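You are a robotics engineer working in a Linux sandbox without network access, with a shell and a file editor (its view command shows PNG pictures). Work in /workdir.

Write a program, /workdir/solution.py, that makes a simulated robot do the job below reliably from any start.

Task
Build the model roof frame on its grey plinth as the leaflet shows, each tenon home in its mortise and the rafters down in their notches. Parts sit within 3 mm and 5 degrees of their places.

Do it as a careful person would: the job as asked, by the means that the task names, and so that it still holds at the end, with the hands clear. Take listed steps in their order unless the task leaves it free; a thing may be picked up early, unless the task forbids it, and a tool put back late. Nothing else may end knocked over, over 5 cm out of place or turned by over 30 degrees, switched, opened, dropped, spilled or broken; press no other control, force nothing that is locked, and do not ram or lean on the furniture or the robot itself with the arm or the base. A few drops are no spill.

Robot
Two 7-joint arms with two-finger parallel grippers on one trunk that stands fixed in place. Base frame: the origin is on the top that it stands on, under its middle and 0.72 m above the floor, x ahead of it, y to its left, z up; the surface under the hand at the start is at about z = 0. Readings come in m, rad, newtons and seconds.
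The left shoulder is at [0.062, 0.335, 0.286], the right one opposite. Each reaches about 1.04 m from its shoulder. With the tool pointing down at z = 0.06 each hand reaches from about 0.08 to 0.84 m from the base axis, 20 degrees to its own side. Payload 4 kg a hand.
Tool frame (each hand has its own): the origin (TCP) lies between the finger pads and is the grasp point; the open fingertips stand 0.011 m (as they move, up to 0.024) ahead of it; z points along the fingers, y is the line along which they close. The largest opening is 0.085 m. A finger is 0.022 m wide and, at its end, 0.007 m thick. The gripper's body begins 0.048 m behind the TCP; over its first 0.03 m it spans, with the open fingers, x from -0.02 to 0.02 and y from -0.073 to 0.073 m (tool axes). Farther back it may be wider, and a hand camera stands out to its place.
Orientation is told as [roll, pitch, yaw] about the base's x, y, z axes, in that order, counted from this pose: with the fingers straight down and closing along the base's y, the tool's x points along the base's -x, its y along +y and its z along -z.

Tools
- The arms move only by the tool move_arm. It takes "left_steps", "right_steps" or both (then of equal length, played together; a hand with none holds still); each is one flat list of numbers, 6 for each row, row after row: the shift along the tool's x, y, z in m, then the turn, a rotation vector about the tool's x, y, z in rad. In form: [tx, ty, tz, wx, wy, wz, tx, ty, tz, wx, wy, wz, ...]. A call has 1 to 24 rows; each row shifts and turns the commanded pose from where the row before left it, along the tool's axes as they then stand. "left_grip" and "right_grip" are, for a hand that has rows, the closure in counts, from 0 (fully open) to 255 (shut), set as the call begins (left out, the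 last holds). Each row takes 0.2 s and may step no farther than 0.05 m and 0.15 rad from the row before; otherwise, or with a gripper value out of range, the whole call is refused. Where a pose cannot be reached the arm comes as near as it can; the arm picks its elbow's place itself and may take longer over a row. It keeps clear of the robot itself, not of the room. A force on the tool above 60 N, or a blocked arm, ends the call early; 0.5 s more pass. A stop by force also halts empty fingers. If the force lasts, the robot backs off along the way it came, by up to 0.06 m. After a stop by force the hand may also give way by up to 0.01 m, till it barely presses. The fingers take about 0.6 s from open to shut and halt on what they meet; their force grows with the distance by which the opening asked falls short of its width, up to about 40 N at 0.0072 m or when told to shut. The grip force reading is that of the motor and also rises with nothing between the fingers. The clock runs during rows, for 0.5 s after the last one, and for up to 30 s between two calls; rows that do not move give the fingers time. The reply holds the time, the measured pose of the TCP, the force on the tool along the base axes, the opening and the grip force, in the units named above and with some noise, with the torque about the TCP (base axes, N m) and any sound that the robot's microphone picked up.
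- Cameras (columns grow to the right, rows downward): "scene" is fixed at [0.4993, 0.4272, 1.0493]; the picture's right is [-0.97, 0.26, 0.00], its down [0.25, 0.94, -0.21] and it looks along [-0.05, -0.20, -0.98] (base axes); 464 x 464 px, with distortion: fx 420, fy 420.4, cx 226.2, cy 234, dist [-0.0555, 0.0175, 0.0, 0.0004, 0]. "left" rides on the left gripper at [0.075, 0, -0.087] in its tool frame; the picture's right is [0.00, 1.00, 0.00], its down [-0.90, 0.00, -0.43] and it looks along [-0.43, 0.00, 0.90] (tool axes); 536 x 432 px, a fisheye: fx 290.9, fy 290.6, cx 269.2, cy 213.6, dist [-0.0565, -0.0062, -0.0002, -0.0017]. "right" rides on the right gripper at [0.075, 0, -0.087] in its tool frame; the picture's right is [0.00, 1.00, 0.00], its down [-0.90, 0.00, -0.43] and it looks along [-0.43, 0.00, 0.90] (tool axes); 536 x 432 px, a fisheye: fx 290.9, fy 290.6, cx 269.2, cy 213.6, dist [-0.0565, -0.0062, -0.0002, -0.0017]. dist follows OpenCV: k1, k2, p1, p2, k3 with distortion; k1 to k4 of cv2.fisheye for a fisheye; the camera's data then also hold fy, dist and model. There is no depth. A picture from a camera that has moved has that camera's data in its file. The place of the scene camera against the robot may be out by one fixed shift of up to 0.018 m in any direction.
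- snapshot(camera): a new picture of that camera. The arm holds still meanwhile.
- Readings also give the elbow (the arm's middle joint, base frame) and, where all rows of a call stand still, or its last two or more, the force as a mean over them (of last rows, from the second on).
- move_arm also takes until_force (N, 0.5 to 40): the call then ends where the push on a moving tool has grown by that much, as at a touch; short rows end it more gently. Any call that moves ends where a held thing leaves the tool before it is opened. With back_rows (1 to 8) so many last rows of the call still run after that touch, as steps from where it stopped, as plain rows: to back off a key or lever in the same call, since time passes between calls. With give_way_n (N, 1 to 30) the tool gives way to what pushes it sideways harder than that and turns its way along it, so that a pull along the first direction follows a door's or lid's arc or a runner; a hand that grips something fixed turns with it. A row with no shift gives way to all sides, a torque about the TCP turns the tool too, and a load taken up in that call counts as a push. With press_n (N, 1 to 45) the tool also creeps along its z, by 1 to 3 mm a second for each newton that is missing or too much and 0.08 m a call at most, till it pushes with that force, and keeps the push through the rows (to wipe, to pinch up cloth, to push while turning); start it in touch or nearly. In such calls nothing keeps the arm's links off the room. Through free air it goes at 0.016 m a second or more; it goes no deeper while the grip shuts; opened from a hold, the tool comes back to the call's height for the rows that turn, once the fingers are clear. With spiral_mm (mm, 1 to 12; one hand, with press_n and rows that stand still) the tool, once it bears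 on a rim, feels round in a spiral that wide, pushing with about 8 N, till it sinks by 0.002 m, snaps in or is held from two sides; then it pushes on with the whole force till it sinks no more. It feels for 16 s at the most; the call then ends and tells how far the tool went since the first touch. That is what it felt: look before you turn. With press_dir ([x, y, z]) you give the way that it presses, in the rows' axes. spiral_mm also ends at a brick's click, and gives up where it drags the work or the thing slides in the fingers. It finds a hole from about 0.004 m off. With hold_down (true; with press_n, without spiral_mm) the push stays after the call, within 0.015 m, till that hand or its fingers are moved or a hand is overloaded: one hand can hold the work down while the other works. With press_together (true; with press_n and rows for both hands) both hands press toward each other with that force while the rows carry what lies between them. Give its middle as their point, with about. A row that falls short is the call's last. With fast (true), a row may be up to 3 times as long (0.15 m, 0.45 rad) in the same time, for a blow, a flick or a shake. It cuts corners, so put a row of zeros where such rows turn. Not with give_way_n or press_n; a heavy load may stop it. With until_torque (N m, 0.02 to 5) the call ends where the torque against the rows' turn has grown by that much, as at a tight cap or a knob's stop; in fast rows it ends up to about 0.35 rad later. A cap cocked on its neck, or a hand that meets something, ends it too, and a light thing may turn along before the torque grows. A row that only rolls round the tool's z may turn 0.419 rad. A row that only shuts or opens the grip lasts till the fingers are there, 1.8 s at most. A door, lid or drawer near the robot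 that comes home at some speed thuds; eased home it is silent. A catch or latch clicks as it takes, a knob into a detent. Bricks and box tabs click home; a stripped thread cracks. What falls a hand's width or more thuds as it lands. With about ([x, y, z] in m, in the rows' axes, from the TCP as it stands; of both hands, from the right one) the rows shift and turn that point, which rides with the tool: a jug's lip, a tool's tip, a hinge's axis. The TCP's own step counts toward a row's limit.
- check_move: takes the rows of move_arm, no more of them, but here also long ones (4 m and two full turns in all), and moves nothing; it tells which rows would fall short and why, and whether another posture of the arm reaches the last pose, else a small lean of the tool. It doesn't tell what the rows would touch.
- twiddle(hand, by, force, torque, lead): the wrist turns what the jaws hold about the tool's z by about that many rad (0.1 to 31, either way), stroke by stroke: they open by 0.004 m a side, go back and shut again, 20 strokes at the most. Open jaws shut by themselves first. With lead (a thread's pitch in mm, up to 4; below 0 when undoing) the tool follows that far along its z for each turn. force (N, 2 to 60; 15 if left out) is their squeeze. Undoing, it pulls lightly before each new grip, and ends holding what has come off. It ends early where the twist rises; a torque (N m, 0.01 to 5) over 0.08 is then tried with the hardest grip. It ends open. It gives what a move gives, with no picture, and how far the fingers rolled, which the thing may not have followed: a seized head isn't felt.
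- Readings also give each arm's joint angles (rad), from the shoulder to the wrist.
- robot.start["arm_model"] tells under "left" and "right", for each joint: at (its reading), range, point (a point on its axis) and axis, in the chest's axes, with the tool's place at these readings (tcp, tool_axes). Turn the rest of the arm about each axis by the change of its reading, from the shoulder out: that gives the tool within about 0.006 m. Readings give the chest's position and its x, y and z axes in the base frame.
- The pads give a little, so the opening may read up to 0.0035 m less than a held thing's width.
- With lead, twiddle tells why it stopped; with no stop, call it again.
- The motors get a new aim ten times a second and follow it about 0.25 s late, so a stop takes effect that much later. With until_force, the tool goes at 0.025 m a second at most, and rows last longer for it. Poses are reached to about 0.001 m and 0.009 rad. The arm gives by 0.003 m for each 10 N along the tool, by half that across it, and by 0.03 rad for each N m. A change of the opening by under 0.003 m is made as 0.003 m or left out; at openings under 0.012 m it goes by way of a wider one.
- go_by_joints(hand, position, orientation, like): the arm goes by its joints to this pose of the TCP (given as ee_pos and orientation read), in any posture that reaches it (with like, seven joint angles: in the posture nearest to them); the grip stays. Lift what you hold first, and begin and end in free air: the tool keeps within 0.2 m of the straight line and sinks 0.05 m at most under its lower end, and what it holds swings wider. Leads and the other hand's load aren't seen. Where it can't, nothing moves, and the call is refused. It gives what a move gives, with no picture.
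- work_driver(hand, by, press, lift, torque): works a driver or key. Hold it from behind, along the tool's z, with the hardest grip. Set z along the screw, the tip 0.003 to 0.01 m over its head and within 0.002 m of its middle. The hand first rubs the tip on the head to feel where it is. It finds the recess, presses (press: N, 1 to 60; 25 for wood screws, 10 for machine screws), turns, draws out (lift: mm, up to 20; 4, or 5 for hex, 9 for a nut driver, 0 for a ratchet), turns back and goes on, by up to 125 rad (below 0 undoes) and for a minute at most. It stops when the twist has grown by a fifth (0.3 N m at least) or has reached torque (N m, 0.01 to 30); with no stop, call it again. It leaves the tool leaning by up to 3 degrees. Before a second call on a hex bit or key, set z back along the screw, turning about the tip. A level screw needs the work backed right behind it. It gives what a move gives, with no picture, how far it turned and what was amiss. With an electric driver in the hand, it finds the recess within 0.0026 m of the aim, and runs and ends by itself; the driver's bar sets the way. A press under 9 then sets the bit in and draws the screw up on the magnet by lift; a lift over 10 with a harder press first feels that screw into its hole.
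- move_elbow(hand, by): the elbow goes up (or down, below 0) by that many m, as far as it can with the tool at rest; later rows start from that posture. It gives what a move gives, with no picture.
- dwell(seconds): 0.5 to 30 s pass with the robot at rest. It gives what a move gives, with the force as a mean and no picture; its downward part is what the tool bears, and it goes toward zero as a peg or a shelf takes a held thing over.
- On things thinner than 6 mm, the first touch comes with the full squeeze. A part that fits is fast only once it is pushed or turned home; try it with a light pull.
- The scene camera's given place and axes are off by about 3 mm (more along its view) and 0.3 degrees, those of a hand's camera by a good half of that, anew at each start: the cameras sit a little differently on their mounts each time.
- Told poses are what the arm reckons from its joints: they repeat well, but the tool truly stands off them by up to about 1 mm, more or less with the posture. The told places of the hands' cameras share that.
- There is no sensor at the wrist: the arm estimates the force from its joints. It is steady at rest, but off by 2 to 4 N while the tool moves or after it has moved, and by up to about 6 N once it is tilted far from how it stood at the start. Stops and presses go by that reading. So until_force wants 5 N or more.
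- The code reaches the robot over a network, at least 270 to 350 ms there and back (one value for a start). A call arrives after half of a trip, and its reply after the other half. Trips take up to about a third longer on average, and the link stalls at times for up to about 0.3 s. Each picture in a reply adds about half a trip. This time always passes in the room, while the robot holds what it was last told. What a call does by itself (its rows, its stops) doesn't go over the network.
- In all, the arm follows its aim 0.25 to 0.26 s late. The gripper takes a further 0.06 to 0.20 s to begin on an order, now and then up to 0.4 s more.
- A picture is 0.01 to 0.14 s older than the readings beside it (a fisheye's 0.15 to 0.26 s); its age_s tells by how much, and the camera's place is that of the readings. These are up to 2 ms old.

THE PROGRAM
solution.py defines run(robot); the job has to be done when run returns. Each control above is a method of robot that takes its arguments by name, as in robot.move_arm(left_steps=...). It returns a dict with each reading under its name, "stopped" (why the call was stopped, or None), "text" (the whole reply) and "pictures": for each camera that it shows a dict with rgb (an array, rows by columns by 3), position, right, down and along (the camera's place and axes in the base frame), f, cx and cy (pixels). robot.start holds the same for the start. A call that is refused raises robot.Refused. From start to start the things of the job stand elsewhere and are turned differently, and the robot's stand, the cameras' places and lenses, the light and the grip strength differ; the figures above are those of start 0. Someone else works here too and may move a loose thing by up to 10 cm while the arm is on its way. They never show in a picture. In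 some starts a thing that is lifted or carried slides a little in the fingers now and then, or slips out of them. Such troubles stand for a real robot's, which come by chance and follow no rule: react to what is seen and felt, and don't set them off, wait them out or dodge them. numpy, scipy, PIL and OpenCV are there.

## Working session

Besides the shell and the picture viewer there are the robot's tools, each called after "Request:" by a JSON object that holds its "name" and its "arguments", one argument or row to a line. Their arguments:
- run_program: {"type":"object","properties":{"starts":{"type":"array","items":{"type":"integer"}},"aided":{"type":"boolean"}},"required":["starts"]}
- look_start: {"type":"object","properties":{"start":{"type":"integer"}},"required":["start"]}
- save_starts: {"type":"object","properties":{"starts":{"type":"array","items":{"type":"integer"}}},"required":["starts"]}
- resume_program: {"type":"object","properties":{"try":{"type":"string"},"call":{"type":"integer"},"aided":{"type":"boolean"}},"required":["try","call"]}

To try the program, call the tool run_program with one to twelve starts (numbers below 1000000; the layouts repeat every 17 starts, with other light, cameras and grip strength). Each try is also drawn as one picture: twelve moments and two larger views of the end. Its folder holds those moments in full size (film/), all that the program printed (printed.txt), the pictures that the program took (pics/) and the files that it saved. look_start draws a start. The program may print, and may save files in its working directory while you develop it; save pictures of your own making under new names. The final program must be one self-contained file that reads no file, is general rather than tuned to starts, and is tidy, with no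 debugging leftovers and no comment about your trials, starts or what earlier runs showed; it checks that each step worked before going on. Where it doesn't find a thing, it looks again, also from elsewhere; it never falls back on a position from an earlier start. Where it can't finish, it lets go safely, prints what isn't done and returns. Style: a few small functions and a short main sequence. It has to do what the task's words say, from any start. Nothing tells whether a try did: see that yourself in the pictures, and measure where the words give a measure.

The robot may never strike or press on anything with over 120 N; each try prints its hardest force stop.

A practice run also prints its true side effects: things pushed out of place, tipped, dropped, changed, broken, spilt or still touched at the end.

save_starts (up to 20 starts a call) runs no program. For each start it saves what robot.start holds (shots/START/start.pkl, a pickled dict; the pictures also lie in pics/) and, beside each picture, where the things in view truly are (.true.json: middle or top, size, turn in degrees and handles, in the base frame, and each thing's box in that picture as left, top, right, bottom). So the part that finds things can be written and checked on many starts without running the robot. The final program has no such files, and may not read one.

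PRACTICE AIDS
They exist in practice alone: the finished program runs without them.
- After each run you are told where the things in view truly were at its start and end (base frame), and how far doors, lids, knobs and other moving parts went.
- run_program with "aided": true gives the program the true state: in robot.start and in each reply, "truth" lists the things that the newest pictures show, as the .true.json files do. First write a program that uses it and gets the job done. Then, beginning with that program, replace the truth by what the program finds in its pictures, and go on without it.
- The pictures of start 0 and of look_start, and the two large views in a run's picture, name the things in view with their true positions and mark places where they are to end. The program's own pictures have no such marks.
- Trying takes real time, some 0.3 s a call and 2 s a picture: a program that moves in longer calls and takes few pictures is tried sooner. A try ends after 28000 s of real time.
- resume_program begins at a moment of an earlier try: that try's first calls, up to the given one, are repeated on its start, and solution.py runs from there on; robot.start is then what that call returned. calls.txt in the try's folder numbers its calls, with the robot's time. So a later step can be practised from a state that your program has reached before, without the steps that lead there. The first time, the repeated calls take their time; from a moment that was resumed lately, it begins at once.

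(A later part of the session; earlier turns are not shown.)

```bash
cd /workdir; cat src/a_head.py src/b_shapes.py src/c_vision.py
```

```text
"""Builds the model roof frame. Lengths are in mm, poses are 4x4 matrices in the base frame."""
import contextlib
import functools
import itertools

import cv2
import numpy as np
from scipy.spatial import cKDTree
from scipy.spatial.transform import Rotation

X, Y, Z = np.eye(3)
RANDOM = np.random.default_rng(0)


# ---------------------------------------------------------------- poses

def shift(x=0., y=0., z=0.):
    T = np.eye(4)
    T[:3, 3] = x, y, z
    return T


def twist(d):
    """Pose from a shift and a rotation vector."""
    T = shift(*d[:3])
    T[:3, :3] = cv2.Rodrigues(np.array(d[3:], float))[0]
    return T


def turn(axis, degrees):
    return twist([0, 0, 0, *np.radians(degrees) * np.asarray(axis)])


def batch(rotations, shifts):
    poses = np.tile(np.eye(4), (len(shifts), 1, 1))
    poses[:, :3, :3], poses[:, :3, 3] = rotations.as_matrix(), shifts
    return poses


def inv(T):
    return np.linalg.inv(T)


def gap(A, B):
    """Shift and rotation vector that lead from pose A to pose B, in A's axes."""
    D = inv(A) @ B
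    return np.r_[D[:3, 3], Rotation.from_matrix(D[:3, :3]).as_rotvec()]


def apply(T, points):
    return np.asarray(points, float) @ T[:3, :3].T + T[:3, 3]


def norm(v):
    return np.linalg.norm(v, axis=-1)


def heading(T):
    return np.degrees(np.arctan2(T[1, 0], T[0, 0]))


def spread(mm, degrees):
    """Uncertainty of a pose along and about its own axes."""
    return np.r_[np.broadcast_to(mm, 3), np.radians(np.broadcast_to(degrees, 3))]


# ---------------------------------------------------------------- shapes of the parts

MORTISE = 10.8


def box(centre, size, pitch=0.):
    return shift(*centre) @ turn(Y, pitch), np.array(size, float) / 2


def wire(boxes, step=9.):
    """Points along the edges of the boxes."""
    points = []
    for (frame, half), axis in itertools.product(boxes, range(3)):
        ticks = [np.linspace(-h, h, 2 + int(2 * h / step) * (i == axis)) for i, h in enumerate(half)]
        points.append(apply(frame, np.stack(np.meshgrid(*ticks), -1).reshape(-1, 3)))
    return np.unique(np.vstack(points), axis=0)


def prism(outline, width):
    """Edges (start, end, normals of both faces, concave) of an anticlockwise x-z outline drawn out along y."""
    corners = [np.array([x, 0., z]) for x, z in outline]
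    sides = [b - a for a, b in zip(corners, corners[1:] + corners[:1])]
    normals = [np.array([s[2], 0, -s[0]]) / norm(s) for s in sides]
    edges = []
    for i, (a, side, normal) in enumerate(zip(corners, sides, normals)):
        half = Y * width / 2
        edges += [(a + s * half, a + side + s * half, normal, s * Y, False) for s in (-1, 1)]
        edges.append((a - half, a + half, normal, normals[i - 1], side @ normals[i - 1] > 0))
    return edges


def slab(length, width, bottom, top):
    return prism([(-length / 2, bottom), (length / 2, bottom), (length / 2, top), (-length / 2, top)], width)


def rims(centres, z, up):
    ring = np.array([(-1, -1, 0), (1, -1, 0), (1, 1, 0), (-1, 1, 0), (-1, -1, 0)]) * MORTISE / 2
    return [(a + (x, y, z), b + (x, y, z), up * Z, up * Z, False)
            for x, y in centres for a, b in zip(ring, ring[1:])]


class Shape:
    """Points along a part's edges, to be matched with pictures, and the boxes that fill it."""

    def __init__(self, name, edges, boxes):
        self.name, self.boxes = name, boxes
        self.corners = np.insert(wire(boxes, 999), 3, 1, axis=1)
        self.core = np.vstack([apply(frame, np.outer(np.linspace(-.8, .8, 2 + int(half.max() / 8)),
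                                                     half * (np.arange(3) == half.argmax()))) for frame, half in boxes])
        rows = []
        for number, (a, b, n1, n2, concave) in enumerate(edges):
            length = norm(b - a)
            count = int(np.clip(length / 3, 1, 6 + length / 7))
            for s in (np.arange(count) + .5) / count:
                rows.append(np.r_[a + s * (b - a), (b - a) / length, n1, n2, concave, number, length])
        rows = np.array(rows)
        self.points, self.tangents, self.n1, self.n2 = np.split(rows[:, :12], 4, axis=1)
        self.concave, self.edge, self.length = rows[:, 12] > 0, rows[:, 13], rows[:, 14]
        self.low, self.high = self.points.min(0), self.points.max(0)


def post_shape(name, foot, body, head):
    levels = np.cumsum([0, foot, body, head]) - (foot + body + head) / 2
    pieces = list(zip((10, 18, 10), levels, levels[1:]))
    edges = [e for w, a, b in pieces for e in slab(w, w, a, b)
             if w == 18 or not (e[0][2] == e[1][2] and e[0][2] in levels[1:3])]
    return Shape(name, edges, [box((0, 0, (a + b) / 2), (w, w, b - a)) for w, a, b in pieces])


def tie_shape():
    edges = slab(150, 18, -8, 8) + rims([(-55, 0), (0, 0), (55, 0)], 8, 1) + rims([(-55, 0), (55, 0)], -8, -1)
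    return Shape('tie beam', edges, [box((0, 0, 0), (150, 18, 16))])


def purlin_shape(notch=13.2, floor=2.):
    cuts = [x + s * notch / 2 for x in NOTCHES for s in (-1, 1)]
    top = [(x, z) for i, x in enumerate(cuts) for z in ((floor, 8) if i % 2 else (8, floor))]
    edges = prism([(-128, 8), (-128, -8), (128, -8), (128, 8)] + top[::-1], 18)
    edges += rims([(-85, 0), (85, 0)], 8, 1) + rims([(-85, 0), (85, 0)], -8, -1)
    ends = np.reshape([-128] + cuts + [128], (-1, 2))
    lands = [box(((a + b) / 2, 0, 0), (b - a, 18, 16)) for a, b in ends]
    return Shape('notched beam', edges, [box((0, 0, (floor - 8) / 2), (256, 18, floor + 8))] + lands)


def rafter_shape():
    half = [(9.8, 28.4), (9.8, 23), (56, -23.5), (65.3, -23.5), (65.3, -32.6), (84.2, -51.6), (84.2, -55.6),
            (88, -55.6), (88, -31.9)]
    outline = half + [(0, 56)] + [(-x, z) for x, z in half[::-1]]
    legs = [box((s * 41, 0, 3.4), (108, 11.7, 16.4), s * 45) for s in (-1, 1)]
    legs += [box((s * 85, 0, -42), (5.6, 11, 20)) for s in (-1, 1)]
    return Shape('rafter pair', prism(outline, 11.7), legs + [box((0, 0, 42), (19, 11.7, 19), 45)])


NOTCHES = (-112, -40, 40, 112)
SOCKETS = [(x, y) for x in (-85, 85) for y in (-55, 55)]
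PLINTH = Shape('plinth', slab(256, 168, -22, 0) + rims(SOCKETS, 0, 1), [box((0, 0, -11), (256, 168, 22))])
LONG = post_shape('long post', 10, 70, 31)
SHORT = post_shape('short post', 12, 52, 12)
TIE, PURLIN, RAFTER = tie_shape(), purlin_shape(), rafter_shape()
POSTS, BEAMS = (LONG, SHORT), (TIE, PURLIN)


def fingertip(opening):
    """How far the fingertips stand ahead of the TCP; they swing back as they open."""
    return np.sqrt(57.5 ** 2 - (opening / 2 - 5.5) ** 2) - 33


def hand_boxes(opening):
    """The camera, then the gripper, in the tool's frame."""
    tip, inner = fingertip(opening), opening / 2
    boxes = [box((83, 0, -100), (40, 44, 40)), box((-42, 0, -103), (28, 40, 46)),
             box((0, 0, -74), (40, 134 + opening / 5, 46)), box((0, 0, -200), (84, 84, 215))]
    for s in (-1, 1):
        boxes += [box((0, s * (inner + 3.8), tip - 19), (22, 7.6, 38)),
                  box((0, s * (inner + 7.3), tip - 25), (18, 14.6, 38)),
                  box((0, s * (inner + 12), tip - 50), (34, 26, 20)),
                  box((0, s * (inner + 50) / 2, tip - 69), (38, 50 - inner + opening / 2, 20))]
    return boxes


def placed(T, boxes):
    return [(T @ frame, half) for frame, half in boxes]


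def hidden(points, eye, boxes):
    """Which points lie behind or inside any of the boxes, seen from the eye."""
    out = np.zeros(len(points), bool)
    for frame, half in boxes:
        start = (points - frame[:3, 3]) @ frame[:3, :3]
        ray = (eye - frame[:3, 3]) @ frame[:3, :3] - start + 1e-9
        a, b = (-half - start) / ray, (half - start) / ray
        out |= np.maximum(np.minimum(a, b).max(1), 0) < np.minimum(np.maximum(a, b).min(1), 1)
    return out


def grown(boxes, by):
    return [(frame, half + by) for frame, half in boxes]


# ---------------------------------------------------------------- fitting shapes to pictures

class Frame:
    """A pose that the pictures may adjust."""

    def __init__(self, T):
        self.T = T


class Part(Frame):
    """A part; while it is held, its pose counts from the tool."""

    def __init__(self, shape, T, held=False):
        self.shape, self.T, self.held, self.trust, self.laid = shape, T, held, 1., False

    def boxes(self):
        return placed(self.T, self.shape.boxes)


def camera_pose(picture):
    axes = np.array([picture['right'], picture['down'], picture['along']], float).T
    T = shift(*np.array(picture['position']) * 1000)
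    T[:3, :3] = Rotation.from_matrix(axes).as_matrix()
    return T


class View(Frame):
    """A picture, with the pose of the tool that carried the camera on its mount."""

    def __init__(self, picture, tool, mount, opening=None):
        self.lens, self.told, self.T, self.mount = picture, tool, tool, mount
        self.rgb = picture['rgb'].astype(np.float32)
        self.light = self.rgb ** 2
        self.hand = [] if opening is None else hand_boxes(opening)[1:]
        self.fisheye = picture.get('model') == 'fisheye'

    def camera(self):
        return self.T @ self.mount.T

    def pose_of(self, part):
        return self.T @ part.T if part.held else part.T

    def project(self, points):
        x, y, z = np.moveaxis(apply(inv(self.camera()), points), -1, 0)
        k = self.lens.get('dist', np.zeros(5))
        if self.fisheye:
            r = np.hypot(x, y) + 1e-9
            angle = np.minimum(np.arctan2(r, z), 1.4)
            scale = angle * np.polyval(np.r_[k[3::-1], 1], angle ** 2) / r
            u, v = x * scale, y * scale
        else:
            x, y = x / z, y / z
            r2 = x * x + y * y
            scale = np.polyval([k[4], k[1], k[0], 1], r2)
            u = x * scale + 2 * k[2] * x * y + k[3] * (r2 + 2 * x * x)
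            v = y * scale + 2 * k[3] * x * y + k[2] * (r2 + 2 * y * y)
        f = self.lens['f']
        return np.stack([u * f + self.lens['cx'], v * self.lens.get('fy', f) + self.lens['cy']], -1)

    def covers(self, uv, margin=5):
        size = np.array(self.rgb.shape[1::-1])
        inside = ((uv > margin) & (uv < size - 1 - margin)).all(-1)
        return inside & (norm(uv - (self.lens['cx'], self.lens['cy'])) < 268 - margin) if self.fisheye else inside

    def sample(self, uv, image=None):
        flat = uv.reshape(len(uv), -1, 2).astype(np.float32)
        out = cv2.remap(self.rgb if image is None else image, flat[..., 0], flat[..., 1], cv2.INTER_LINEAR)
        return out.reshape(*uv.shape[:-1], -1)


def image_lines(view, points, tangents):
    """Where edge points fall in a picture, and the directions along and across the edge there."""
    uv = view.project(points)
    along = view.project(points + .1 * tangents) - uv
    scale = norm(along)[:, None] + 1e-12
    along = along / scale
    return uv, along, along[:, ::-1] * (1, -1), scale[:, 0] * 10


def visible(view, part, others=()):
    """Indices of the part's edge points that the picture should show clearly."""
    shape, T, eye = part.shape, view.pose_of(part), view.camera()[:3, 3]
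    sight = apply(inv(T), eye) - shape.points
    front1, front2 = (sight * shape.n1).sum(1) > 0, (sight * shape.n2).sum(1) > 0
    index = np.flatnonzero(np.where(shape.concave, front1 & front2, front1 | front2))
    points = apply(T, shape.points[index])
    uv, along, across, scale = image_lines(view, points, shape.tangents[index] @ T[:3, :3].T)
    cover = grown(placed(T, shape.boxes), -.15) + grown(placed(view.T, view.hand), 1.)
    for other in others:
        if other is not part:
            cover += grown(placed(view.pose_of(other), other.shape.boxes), -.15)
    end_on = abs((sight * shape.tangents).sum(1) / norm(sight))[index] > .98
    keep = view.covers(uv) & (scale * shape.length[index] > 3) & ~end_on & ~hidden(points, eye, cover)
    index, uv, along, across = index[keep], uv[keep], along[keep], across[keep]
    if len(index) < 2:
        return index
    i, j = cKDTree(uv).query_pairs(9, output_type='ndarray').T
    apart = abs(((uv[i] - uv[j]) * across[i]).sum(1))
    crowded = (shape.edge[index[i]] != shape.edge[index[j]]) & (abs((along[i] * along[j]).sum(1)) > .97) \
        & (apart > .4) & (apart < 2.2)
    return np.delete(index, np.r_[i[crowded], j[crowded]])


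def find_edges(view, uv, along, across, reach):
    """Offset (px) across each line to the best colour step nearby, and that step's strength."""
    offsets = np.arange(-np.ceil(reach) - 1.5, np.ceil(reach) + 1.6, .5)
    spots = uv[:, None, None] + offsets[:, None, None] * across[:, None, None] \
        + np.array([-1.5, -.5, .5, 1.5])[:, None] * along[:, None, None]
    profile = view.sample(spots, view.light).mean(2)
    level = np.sqrt(profile.mean((1, 2)) + 100)[:, None]
    steps = norm(profile[:, 4:] - profile[:, :-4]) / (2 * level)
    before, step, after, offsets = steps[:, :-2], steps[:, 1:-1], steps[:, 2:], offsets[3:-3]
    worth = np.sqrt(step) * (step >= before) * (step > after) * np.exp(-(offsets / reach) ** 2)
    rows, best = np.arange(len(uv)), worth.argmax(1)
    a, b, c = before[rows, best], step[rows, best], after[rows, best]
    fraction = np.clip((c - a) / np.maximum(2 * (2 * b - a - c), 1e-6), -.5, .5)
    return offsets[best] + .5 * fraction, b * (worth[rows, best] > 0)


def edge_terms(view, part, index, reach):
    """Edge points, how their picture offsets change as they move, the offsets and their weights."""
    T = view.pose_of(part)
    points = apply(T, part.shape.points[index])
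    uv, along, across, _ = image_lines(view, points, part.shape.tangents[index] @ T[:3, :3].T)
    slope = ((view.project(points[:, None] + .1 * np.eye(3)) - uv[:, None]) * across[:, None]).sum(-1) * 10
    offset, strength = find_edges(view, uv, along, across, reach)
    weight = strength ** 2 / (strength ** 2 + 20 ** 2) / (1 + (offset / (.3 * reach)) ** 2) ** 2
    return points, slope, offset, weight


def adjust(views, parts, free, others=(), reaches=(5, 4, 3, 2.5, 2, 1.5, 1.5, 1.2, 1.2)):
    """Moves the free frames ({frame: spread}) until the parts' edges lie on those in the pictures."""
    frames = list(free)
    priors = [frame.T.copy() for frame in frames]
    firmness = np.concatenate([free[frame] for frame in frames]) ** -2.
    for step, reach in enumerate(reaches):
        if step % 4 == 0:
            seen = [(v, p, visible(v, p, [*parts, *others])) for v in views for p in parts]
        matrix = np.diag(firmness)
        pull = firmness * np.concatenate([gap(frame.T, prior) for frame, prior in zip(frames, priors)])
        for view, part, index in seen:
            if len(index) == 0:
                continue
            points, slope, offset, weight = edge_terms(view, part, index, reach)
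            links = {part: (view.pose_of(part), 1), view.mount: (view.camera(), -1), view: (view.T, part.held - 1)}
            rows = np.zeros((len(index), len(frames), 6))
            for frame, (T, sign) in links.items():
                if frame in free:
                    lever = np.cross(points - T[:3, 3], slope)
                    rows[:, frames.index(frame)] = sign * np.c_[slope @ T[:3, :3], lever @ T[:3, :3]]
            rows, weight = rows.reshape(len(index), -1), weight / (.25 + .15 * reach) ** 2
            matrix += rows.T @ (rows * weight[:, None])
            pull += rows.T @ (offset * weight)
        for frame, change in zip(frames, np.linalg.solve(matrix, pull).reshape(-1, 6)):
            frame.T = frame.T @ twist(change)


def hits(view, part, others):
    """The part's visible edge points, and how well each lies on an edge in the picture."""
    index, T = visible(view, part, others), view.pose_of(part)
    if len(index) == 0:
        return index, np.zeros(0)
    lines = image_lines(view, apply(T, part.shape.points[index]), part.shape.tangents[index] @ T[:3, :3].T)
    offset, strength = find_edges(view, *lines[:3], 1.2)
    return index, np.clip((strength - 5) / 10, 0, 1) * (abs(offset) < .8)


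def support(views, parts, others=()):
    """Share of the parts' visible edge points that lie on an edge in the pictures, and their number."""
    values = np.concatenate([hits(view, part, others)[1] for view in views for part in parts])
    return values.sum() / max(len(values), 1), len(values)


def held_hits(view, part, others):
    """Hits and number of a held part's edge points: the few that show a slide in the fingers, and the others."""
    index, values = hits(view, part, others)
    crosswise = abs(part.shape.tangents[index] @ part.T[1, :3]) > .9
    return np.array([(values[kind].sum(), kind.sum()) for kind in (crosswise, ~crosswise)]).T
```

```bash
cd /workdir; cat src/e_find.py; cat devhook.py
```

```text
# ---------------------------------------------------------------- finding things

TABLE = 100, 1050, -20, 440


def ground_points(area, step, z):
    x, y = np.meshgrid(np.arange(area[0], area[1], step), np.arange(area[2], area[3], step))
    return np.stack([x, y, np.full_like(x, z, float)], -1)


def greenness(rgb):
    return (rgb[..., 1] - rgb[..., 0]) / (rgb.sum(-1) + 30)


# Each wood's colour against the plinth's, as log red/green, log green/blue and log brightness, and the leeway.
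WOODS = {LONG: ((.35, .5, -.8), (.17, .35, .6)), TIE: ((.33, .35, -.25), (.11, .25, .8)),
         PURLIN: ((.21, .45, -.1), (.14, .17, .8)), RAFTER: ((.06, .25, .1), (.2, .25, .7))}
WOODS[SHORT] = WOODS[LONG]


def likeness(view, rgb, shape):
    r, g, b = np.moveaxis(np.log((rgb + 2) / view.mount.white), -1, 0)
    colour, leeway = np.float32(WOODS[shape])
    return np.exp(-(((np.stack([r - g, g - b, g], -1) - colour) / leeway) ** 2).sum(-1))


def outline(mask, points):
    """Pose, length and width of the rectangle round the mask's largest patch; None without one."""
    count, labels, stats, _ = cv2.connectedComponentsWithStats(mask.astype(np.uint8))
    if count < 2:
        return None
    patch = points[labels == 1 + stats[1:, cv2.CC_STAT_AREA].argmax()]
    (x, y), (a, b), angle = cv2.minAreaRect(patch[:, :2].astype(np.float32))
    angle = (angle + 90 * (b > a) + 90) % 180 - 90
    return shift(x, y, patch[0, 2]) @ turn(Z, angle), max(a, b), min(a, b)


def find_mat(view):
    points = ground_points((0, 1200, -600, 600), 4, 9)
    uv = view.project(points)
    green = (greenness(view.sample(uv)) > .04) & view.covers(uv) & (view.sample(uv)[..., 1] > view.sample(uv)[..., 2])
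    return outline(cv2.morphologyEx(green.astype(np.uint8), cv2.MORPH_CLOSE, np.ones((11, 11))), points)


def find_plinth(views, mat):
    """The plinth's rough pose: the large grey patch on the mat."""
    points = apply(mat, ground_points((-340, 340, -150, 150), 2, 22))
    votes = seen = 0
    for view in views:
        uv = view.project(points)
        rgb = view.sample(uv)
        valid = view.covers(uv) & (rgb.max(-1) > 70)
        votes = votes + valid * (rgb.min(-1) > .65 * rgb.max(-1)) * (greenness(rgb) < .03)
        seen = seen + valid
    grey = cv2.morphologyEx((votes > .5 * seen).astype(np.uint8), cv2.MORPH_OPEN, np.ones((5, 5)))
    return outline(grey, points)


class Evidence:
    """How well the pictures show a wood's colour, or an edge of some direction, over each spot of the table."""

    STEP, PAD, HALF, SCALE = 2, 66, 400, 230

    def __init__(self, views):
        self.corner = np.array(TABLE[::2], float)
        self.size = ((np.array(TABLE[1::2]) - self.corner) // self.STEP).astype(int)
        self.rays = ground_points((-self.HALF, self.HALF) * 2, 1, -self.SCALE) / self.SCALE
        self.views = views
        self.rgb, self.gradients, self.weights = zip(*map(self.straight_down, views))
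        self.features, self.levels = {}, {}

    def straight_down(self, view):
        """Colours, gradients and weights of a picture redrawn as if it looked straight down."""
        eye = view.camera()[:3, 3]
        uv = view.project(eye + self.rays)
        rgb = view.sample(uv)
        coarse = eye + 400 * self.rays[4::8, 4::8]
        hand = hidden(coarse.reshape(-1, 3), eye, grown(placed(view.T, view.hand), 2)).reshape(coarse.shape[:2])
        weight = (view.covers(uv) & ~hand.repeat(8, 0).repeat(8, 1)) / norm(self.rays) ** 3
        wood = cv2.dilate((greenness(rgb / view.mount.white * 170) < 0).astype(np.float32), np.ones((5, 5)))
        gx, gy = (cv2.Sobel(rgb, -1, *order, scale=.25) for order in ((1, 0), (0, 1)))
        return rgb, [(a * b).sum(-1) * wood for a, b in ((gx, gx), (gx, gy), (gy, gy))], weight.astype(np.float32)

    def edges(self, tangent):
        way = np.array(tangent[:2]) + (tangent[2] * self.rays[..., :2] if tangent[2] else 0)
        c, s = np.moveaxis(way / (norm(way)[..., None] + 1e-9), -1, 0).astype(np.float32)
        for xx, xy, yy in self.gradients:
            lengthwise = abs(c * c * xx + 2 * c * s * xy + s * s * yy)
            clear = np.maximum(np.sqrt(abs(xx + yy - lengthwise)) - np.sqrt(lengthwise) - 3, 0)
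            yield cv2.dilate(clear / (clear + 10), np.ones((3, 3)))

    def level(self, z, feature):
        """The map at height z for a feature: a shape (its colour) or an edge's direction."""
        if feature not in self.features:
            maps = self.edges(feature) if isinstance(feature, tuple) else map(
                likeness, self.views, self.rgb, itertools.repeat(feature))
            self.features[feature] = [(255 * image).astype(np.uint8) for image in maps]
        if (z, feature) not in self.levels:
            total, weights = 0, 1e-7
            for view, *images in zip(self.views, self.weights, self.features[feature]):
                eye = view.camera()[:3, 3]
                k = self.SCALE / max(eye[2] - z, 20)
                origin = (self.corner - self.PAD * self.STEP - eye[:2]) * k + self.HALF
                w, e = (cv2.warpAffine(image, np.c_[np.eye(2) * k * self.STEP, origin], self.size + 2 * self.PAD,
                                       flags=cv2.WARP_INVERSE_MAP | cv2.INTER_LINEAR) for image in images)
                total, weights = total + w * e * k, weights + w * k
            self.levels[z, feature] = (total / weights).astype(np.uint8)
        return self.levels[z, feature]

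    def mean(self, points, features):
        total = np.zeros(self.size[::-1], np.uint16)
        for point, feature in zip(points, features):
            i, j = np.round(point[:2] / self.STEP).astype(int) + self.PAD
            total += self.level(round(point[2] / 3) * 3, feature)[j:j + self.size[1], i:i + self.size[0]]
        return total * np.float32(1 / 255 / len(points))

    def score(self, shape, T):
        """Match of the shape's colour and its upper and upright edges, for the pose T shifted to each spot."""
        top = (np.maximum(shape.n1 @ T[2, :3], shape.n2 @ T[2, :3]) > .5) & ~shape.concave
        index = top | (abs(shape.tangents @ T[2, :3]) > .9) & (shape.length > 25)
        ways = shape.tangents[index] @ T[:3, :3].T
        ways = np.round(4 * ways * np.sign(ways @ (.0101, .1003, 1))[:, None]) + 0.
        edges = self.mean(apply(T, shape.points[index]), map(tuple, ways))
        return edges * (.3 + .7 * self.mean(apply(T, shape.core), itertools.repeat(shape)))

    def peaks(self, shape, poses, count):
        """The best few places of the shape, among the given poses and all their shifts."""
        best, which = np.zeros(self.size[::-1], np.float32), np.zeros(self.size[::-1], int)
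        for number, T in enumerate(poses):
            score = self.score(shape, T)
            which[score > best] = number
            best = np.maximum(best, score)
        found = []
        for _ in range(count):
            j, i = np.unravel_index(best.argmax(), best.shape)
            found.append(shift(*(self.corner + self.STEP * np.array([i, j]))) @ poses[which[j, i]])
            cv2.circle(best, (i, j), 5, 0, -1)
        return found


class Swarm:
    """Random search for a part in any pose, in the redrawn pictures with the known parts blanked."""

    GROUNDS = np.array([0, 9, 21, 31, 117, 133])

    def __init__(self, evidence, shape, known):
        self.shape, self.images, self.blur = shape, [], None
        self.index = RANDOM.choice(np.flatnonzero(shape.length > 4), 56, replace=False)
        for view, rgb, (xx, xy, yy), weight in zip(evidence.views, evidence.rgb, evidence.gradients, evidence.weights):
            eye, weight, colour = np.float32(view.camera()[:3, 3]), weight.copy(), likeness(view, rgb, shape)
            for solid in [b for part in known if part.shape is not PLINTH and not part.held for b in part.boxes()]:
                cv2.fillConvexPoly(weight, cv2.convexHull(self.pixels(eye, wire(grown([solid], 1), 999))[1]), 0)
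            strength = np.sqrt(xx + yy)
            gain = np.maximum(strength - 3, 0) / (strength + 7) / (xx + yy + 1e-6) * cv2.dilate(colour, np.ones((5, 5))) ** .5
            contrast = np.maximum(colour - .8 * cv2.GaussianBlur(colour, (0, 0), 15), 0)
            self.images.append((eye, np.dstack([yy - xx, -2 * xy]) * gain[..., None], contrast, weight))

    @staticmethod
    def pixels(eye, points):
        rays = (points[..., :2] - eye[:2]) / np.maximum(eye[2] - points[..., 2:], 9)
        return rays, np.clip(Evidence.HALF + .5 + Evidence.SCALE * rays, 0, 2 * Evidence.HALF - 1).astype(np.int32)

    def focus(self, blur):
        """Makes the maps of edge direction, colour and weight; without a blur only the colour will count."""
        self.blur, self.maps = blur, []
        for eye, edges, colour, weight in self.images:
            near, wide = (cv2.GaussianBlur(edges, (0, 0), sigma) for sigma in (.1 + .6 * blur, 2 + 2.5 * blur))
            self.maps.append((eye, np.dstack([(near - .8 * wide) * weight[..., None], colour * weight, weight])))

    def look(self, points):
        for eye, image in self.maps:
            rays, ij = self.pixels(eye, points)
            yield eye, rays, image.reshape(-1, 4).take(ij[..., 1] * len(image) + ij[..., 0], 0)

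    def colour(self, points):
        total = sum(found for _, _, found in self.look(points))
        return total[..., 2] / (total[..., 3] + .3)

    def score(self, poses):
        shape, R, t = self.shape, np.float32(poses[:, :3, :3]).transpose(0, 2, 1), np.float32(poses[:, None, :3, 3])
        colour = self.colour(np.float32(shape.core) @ R + t).mean(1)
        sunk = np.minimum((poses[:, 2] @ shape.corners.T).min(1) + 2, 0) / 100
        if not self.blur:
            return colour + sunk
        points, tangents, *normals = (np.float32(a[self.index]) @ R for a in (shape.points, shape.tangents, shape.n1, shape.n2))
        total, weights = 0, 0
        for eye, rays, found in self.look(points + t):
            front = np.maximum(*(np.einsum('nmi,nmi->nm', eye - t - points, n) for n in normals)) > 0
            u, v = np.moveaxis(tangents[..., :2] + tangents[..., 2:] * rays, -1, 0)
            total += front * (found[..., 0] * (u * u - v * v) + found[..., 1] * 2 * u * v) / (u * u + v * v + .02)
            weights += front * found[..., 3]
        return (.15 + colour) * total.sum(1) / (weights.sum(1) + 20) + sunk

    def seeds(self, count):
        """Poses on the wood's colour, most of them nearly level and resting on something."""
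        spots = np.float32(RANDOM.uniform((*TABLE[::2], 0), (*TABLE[1::2], 170), (2 * count, 3)))
        chance = self.colour(spots).astype(float) ** 3
        yaws, tilts = Z * RANDOM.uniform(0, 7, (count, 1)), RANDOM.normal(0, (.7, .7, 0), (count, 3)) * RANDOM.random((count, 1)) ** 3
        R = Rotation.from_rotvec(yaws) * Rotation.from_rotvec(tilts) * Rotation.create_group('O')[RANDOM.integers(24, size=count)]
        poses = batch(R, RANDOM.choice(spots, count, p=chance / chance.sum()) - R.apply(RANDOM.choice(self.shape.core, count)))
        over = (poses[:, 2] @ self.shape.corners.T).min(1)[:, None] - self.GROUNDS
        poses[:, 2, 3] -= over[np.arange(count), abs(over).argmin(1)] * (RANDOM.random(count) < .8)
        return poses

    def shaken(self, poses, mm):
        """The poses, each shifted, turned or flipped about one of the shape's boxes."""
        count = len(poses)
        which = RANDOM.integers(len(self.shape.boxes), size=count)
        frames, halves = (np.array(a)[which] for a in zip(*self.shape.boxes))
        step = RANDOM.normal(0, mm, (count, 6)) * RANDOM.random((count, 1)) * (RANDOM.random((count, 6)) < .45)
        flip = RANDOM.choice(np.eye(3), count) * RANDOM.choice(4, (count, 1), p=(.91, .03, .03, .03)) * np.pi / 2
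        lever = np.sqrt(norm(halves)[:, None] ** 2 - halves ** 2) + 5
        return poses @ frames @ batch(Rotation.from_rotvec(step[:, 3:] / lever + flip), step[:, :3] * (1 + halves / 40)) @ inv(frames)

    @staticmethod
    def ranking(poses, score, crowding):
        """The poses' order by their scores, lowered for each better pose in the same patch of the table."""
        patch = poses[:, :2, 3] // 80 @ (1, 100)
        order = np.lexsort((-score, patch))
        better = np.arange(len(order)) - np.searchsorted(patch[order], patch[order])
        return order[np.argsort(-score[order] / (1 + crowding * better))]

    def peaks(self, count):
        """The best few poses that differ; the better ones breed as the search narrows."""
        self.focus(0)
        poses = self.seeds(300000)
        for blur, keep, mm, rounds in ((0, 15000, 10, 15), (3, 6000, 8, 25), (2, 2000, 6, 40), (1, 900, 5, 60), (1, 400, 5, 100)):
            self.focus(blur)
            best = np.concatenate([self.score(some) for some in np.array_split(poses, 20)])
            order = self.ranking(poses, best, 10 / keep)[np.arange(keep) if keep > 2000 else np.arange(keep) ** 2 // keep]
            poses, best = poses[order], best[order]
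            for _ in range(rounds):
                tried = self.shaken(poses, mm)
                score = self.score(tried)
                poses, best = np.where((score > best)[:, None, None], tried, poses), np.maximum(score, best)
        kept = []
        for i in np.argsort(-best):
            if (norm(self.shape.corners @ (poses[i] - poses[kept]).transpose(0, 2, 1)).mean(1) > 4).all():
                kept.append(i)
        return list(poses[kept][self.ranking(poses[kept], best[kept], .2)[:count]])


def resting(shape, R, ground):
    """The pose R raised so that the shape just touches the ground."""
    return shift(0, 0, ground - apply(R, shape.points)[:, 2].min()) @ R


def paint(views, part, others):
    """How well the colours inside the part's outline fit its wood."""
    values = [0.]
    for view in views:
        points = apply(view.pose_of(part), part.shape.core)
        cover = placed(view.T, view.hand) + [b for other in others if other is not part for b in other.boxes()]
        uv = view.project(points)
        uv = uv[view.covers(uv) & ~hidden(points, view.camera()[:3, 3], cover)]
        if len(uv):
            values += list(likeness(view, view.sample(uv), part.shape))
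    return np.mean(values)


def best_views(views, T):
    """The views that see a place from nearest and most steeply."""
    def rank(view):
        sight = view.camera()[:3, 3] - T[:3, 3]
        blocked = hidden(T[None, :3, 3], view.camera()[:3, 3], placed(view.T, view.hand))[0]
        return norm(sight) ** 2 / sight[2] * (1 + .5 * blocked + 2 * ~view.covers(view.project(T[:3, 3]), 30))
    return sorted(views, key=rank)[:4]


def loosely(part, mm, degrees):
    """The spread of a resting part's pose. Its height and lean are known best, but a beam may roll off an edge."""
    up = abs(part.T[2, :3])
    return spread(mm * (1 - .6 * up), degrees * (.3 + .7 * np.maximum(up, X * (part.shape in BEAMS))))


def in_fingers(T, mm, degrees):
    """The spread of a held part's pose: it can slide and turn on the pads, but hardly leave their plane."""
    across = abs(T[1, :3])
    return spread(mm + (.3 - mm) * across, .4 + (degrees - .4) * across)


def distance(points, boxes):
    """Each point's least distance to the boxes; below zero inside."""
    frames, halves = (np.array(a, np.float32) for a in zip(*boxes))
    out = abs(frames[:, :3, :3].transpose(0, 2, 1) @ (np.float32(points.T) - frames[:, :3, 3:])) - halves[..., None]
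    return (np.sqrt((np.maximum(out, 0) ** 2).sum(1)) + np.minimum(out.max(1), 0)).min(0)


def overlaps(part, others):
    return (distance(apply(part.T, part.shape.core), [b for other in others for b in other.boxes()]) < 4.5).mean() > .35


def settle(views, shape, T, others):
    """The best fit near the pose T, also over a beam's four faces or over both kinds of upright post."""
    starts = [Part(shape, shift(x, y) @ T) for x, y in ((0, 0), (5, 0), (-5, 0), (0, 5), (0, -5))]
    if shape in BEAMS:
        starts = starts[:1] + [Part(shape, T @ turn(X, roll)) for roll in (90, 180, 270)]
    if shape is LONG and T[2, 2] > .9:
        starts += [Part(SHORT, part.T @ shift(0, 0, LONG.low[2] - SHORT.low[2])) for part in starts]

    def worth(part):
        adjust(views, [part], {part: loosely(part, 4, 5)}, others, (4, 3, 3, 2, 2, 1.5, 1.2))
        share, count = support(views, [part], others)
        return (share - .4) * count
    return max(starts, key=worth)


def refit(view, part, others):
    """How well a loose part matches one picture, and its pose there; it may have shifted or rolled a little."""
    def fit_from(T, *wide):
        rival = Part(part.shape, T)
        adjust([view], [rival], {rival: loosely(rival, 2, 1.5)}, others, (*wide, 5, 4, 3, 2.5, 2, 1.5, 1.2, 1.2))
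        share, count = support([view], [rival], others)
        return share * count / (count + 2), rival.T

    best = fit_from(part.T)
    if best[0] > .8:
        return best
    rolls, shifts = range(0, 360, 90) if part.shape in BEAMS else [0], range(-15, 16, 5)
    rivals = [fit_from(shift(x, y) @ part.T @ turn(X, roll), 9, 7) for roll in rolls for x in shifts for y in shifts]
    rivals = [(share, T) for share, T in rivals
              if share > max(best[0] + .1, .7) and paint([view], Part(part.shape, T), others) > .15]
    return max([best] + rivals, key=lambda fit: fit[0])


def credit(views, part, others):
    """How far to believe in a part: by its edges in all the views and in the second best, and by its colour.

    Long straight edges are common, so a beam has to match better."""
    shares = [support([view], [part], others) for view in views]
    second = sorted(share * count / (count + 8) for share, count in shares)[-2]
    edges = (support(views, [part], others)[0] + second) / 2 - .08 * (part.shape in BEAMS)
    return edges * min(1, paint(views, part, others) / .17)


def find_parts(views, shape, guesses, wanted, known, least):
    """Up to the wanted number of parts of one shape, clear of the known ones and of each other."""
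    fits, found = [], []
    for T in guesses:
        if not overlaps(Part(shape, T), known + [part for part in fits if part.trust > .76]):
            fits.append(settle(best_views(views, T), shape, T, known))
            fits[-1].trust = credit(best_views(views, T), fits[-1], known)
    for part in sorted(fits, key=lambda part: -part.trust):
        if part.trust > least and part.shape is shape and len(found) < wanted and not overlaps(part, known + found):
            part.T = max(equals(shape, part.T), key=lambda T: T[2, 2])
            found.append(part)
    return found


def usual_poses(shape, plinth):
    """Posts and rafters in their holders, which are square to the plinth, and beams on the table or mat."""
    if shape in BEAMS:
        return [resting(shape, turn(Z, yaw), ground) for yaw in np.arange(0, 180, 1.) for ground in (1, 10)]
    return [resting(shape, turn(Z, heading(plinth) + 90 * (shape is RAFTER)), 11)]




# ---- development hooks
import pickle, time, traceback
np.set_printoptions(precision=2, suppress=True, linewidth=200)
LOG, STATE, SAVES = [], {'n': 0}, {}
CFG = dict(drops={}, troubles=1, resume=None, until=99)
#CFG
SH = {s.name: s for s in (PLINTH, LONG, SHORT, TIE, PURLIN, RAFTER)}
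class Abort(Exception): pass
import warnings; warnings.filterwarnings('ignore', 'Gimbal')
def show(T): return '%s %s' % (T[:3, 3].round(1), Rotation.from_matrix(T[:3, :3]).as_euler('xyz', degrees=True).round(1))
def deg(g): return np.r_[g[:3], np.degrees(g[3:])]
def checkpoint(job, steps, step, troubles):
    pk = lambda p: p and (p.shape.name, p.T.copy(), p.held)
    SAVES[STATE['n']] = dict(aim=job.arm.aim, mount=job.arm.mount.T, white=job.arm.mount.white, mat=job.mat, mat_size=job.mat_size, plinth=pk(job.plinth), held=pk(job.held),
        built=[(steps.index(s), pk(p)) for s, p in job.built.items()], loose=[pk(p) for p in job.loose], holders=job.holders, first_hold=job.first_hold, tries=job.tries, tours=job.tours, last={k: v for k, v in STATE['last'].items() if k != 'pictures'})
    pickle.dump(dict(saves=SAVES, start=STATE['start']), open('saves.pkl', 'wb'))
    print('STEP', steps.index(step), step.shape.name, 'call', STATE['n'], 'clock', STATE['last']['clock'], 'real', round(time.time() - STATE['t']))
    STATE['drop'] = CFG['drops'].pop(steps.index(step), STATE.get('drop'))
    if troubles >= CFG['troubles'] or steps.index(step) >= CFG['until']: raise Abort
def restore(job, steps):
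    STATE['job'] = job
    if not CFG['resume']: return False
    s = STATE['saved']; un = lambda p: p and Part(SH[p[0]], p[1], p[2])
    job.arm.read(s['last']); STATE['last'] = s['last']; job.arm.aim = s['aim']; job.arm.mount.T = s['mount']; job.arm.mount.white = s['white']
    job.mat, job.mat_size, job.plinth, job.held, job.holders, job.tours = s['mat'], s['mat_size'], un(s['plinth']), un(s['held']), s['holders'], s['tours']
    job.tries = s.get("tries", 2); job.fresh = True; job.first_hold = s.get('first_hold'); job.built = {steps[i]: un(p) for i, p in s['built']}; job.loose = [un(p) for p in s['loose']]
    if CFG.get('recover'): job.recover()
    return True
class Spy:
    def __init__(s, robot): s.r, s.start, s.Refused = robot, STATE['start'], robot.Refused; STATE['last'] = robot.start
    def __getattr__(s, name):
        def call(**kw):
            job = STATE.get('job'); drop = STATE.get('drop')
            if name == 'move_arm' and drop is not None and job.held and 'left_steps' in kw:
                rows = len(kw['left_steps']) // 6
                STATE['drop'] = drop - rows
                if drop <= rows:
                    STATE['drop'] = None; STATE['n'] += 2
                    r = s.r.move_arm(left_steps=kw['left_steps'][:6 * max(drop, 1)])
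                    s.r.move_arm(left_steps=[0.] * (6 if CFG.get('brief') else 12), left_grip=max(0, int(255 - 3000 * r['left_width'] - (15 if CFG.get('brief') else 36))))
                    r = dict(call(left_steps=[0.] * 12, left_grip=255)); r['stopped'] = 'emulated slip at %s' % r['left_ee_pos']
                    return r
            r = getattr(s.r, name)(**kw); STATE['n'] += 1
            if name == 'snapshot':
                job = STATE.get('job')
                world = [(p.shape.name, p.T.copy(), p.held) for p in job.parts] if job else None
                LOG.append(dict(n=STATE['n'], cam=kw['camera'], pic=dict(r['pictures'][kw['camera']]), truth=r.get('truth'), world=world, mount=job.arm.mount.T.copy() if job else None,
                                read={k: v for k, v in STATE['last'].items() if k not in ('pictures', 'truth', 'arm_model')}))
            elif 'clock' in r:
                STATE['last'] = r
                if r['stopped'] and 'as was asked' not in r['stopped'] or 'reach' in r['text'] or 'sound' in r['text'] or 'heard' in r['text']:
                    print('  !!', STATE['n'], r['clock'], [l for l in r['text'].split('\n') if not l.startswith(('left_', 'right_', 'chest', 'clock', 'left joints', 'right joints'))], np.degrees(r['left_joint angles']).round(), r['left_width'], r['left_ee_pos'])
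            return r
        return call
_run = run
def run(robot):
    import sys
    STATE['start'] = robot.start
    if CFG['resume']:
        d = pickle.load(open('/workdir/runs/%s/saves.pkl' % CFG['resume'][0], 'rb'))
        STATE['start'], STATE['saved'], STATE['n'] = d['start'], d['saves'][CFG['resume'][1]], CFG['resume'][1]
    if CFG.get('random'):
        rng = np.random.default_rng(int(abs(STATE['start']['pictures']['scene']['position'][0]) * 1e6) + CFG.get('seed', 0))
        CFG['drops'] = {int(rng.choice(group)): int(rng.integers(3, CFG.get("most", 18))) for group in CFG['random']}
        print('drops', CFG['drops'])
    STATE['t'] = time.time(); spy = Spy(robot); out = sys.stdout; sys.stdout = open('debug.txt', 'w', buffering=1)
    try: _run(spy)
    except Abort: print('aborted')
    except Exception: print(traceback.format_exc())
    finally:
        sys.stdout = out
        lines = open('debug.txt').readlines()
        print(''.join([l[:150].rstrip() + '\n' for l in lines[:-1] if l.startswith('Trouble')][:6] + lines[-1:])[:900], end='')
        pickle.dump(dict(log=LOG, start=STATE['start']), open('log.pkl', 'wb'))
        print('real', round(time.time() - STATE['t']), 'cpu', round(time.process_time()), 'calls', STATE['n'], 'pics', len(LOG))

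def drop_all(robot):
    job = Job(robot); steps = job.steps
    if not restore(job, steps):
        park(Arm(robot, 'right')); job.recover()
    rng = np.random.default_rng(int(abs(job.arm.mount.T[0, 3]) * 1e6) + CFG.get('seed', 0))
    for step in [s for s in steps if s not in job.built and s.shape.name[0] in CFG['kinds']]:
        STATE['drop'] = int(rng.integers(2, CFG.get('most', 16)))
        try:
            job.pick(step)
            c, choice = job.destination(step, inv(job.held.T), job.arm.opening, job.room(), [])
            job.travel(shift(0, 0, step.depth + 14) @ (choice[1] if choice else job.place_of(step)) @ inv(job.held.T))
            STATE['drop'] = 1; job.go(job.arm.aim)
        except Trouble as t: print('DROP', step.shape.name, STATE['n'], t)
        job.held = None
        job.arm.move(job.arm.within_reach(shift(0, 0, 40) @ job.arm.aim)); job.tour()
if CFG.get('kinds'): _run = drop_all
```

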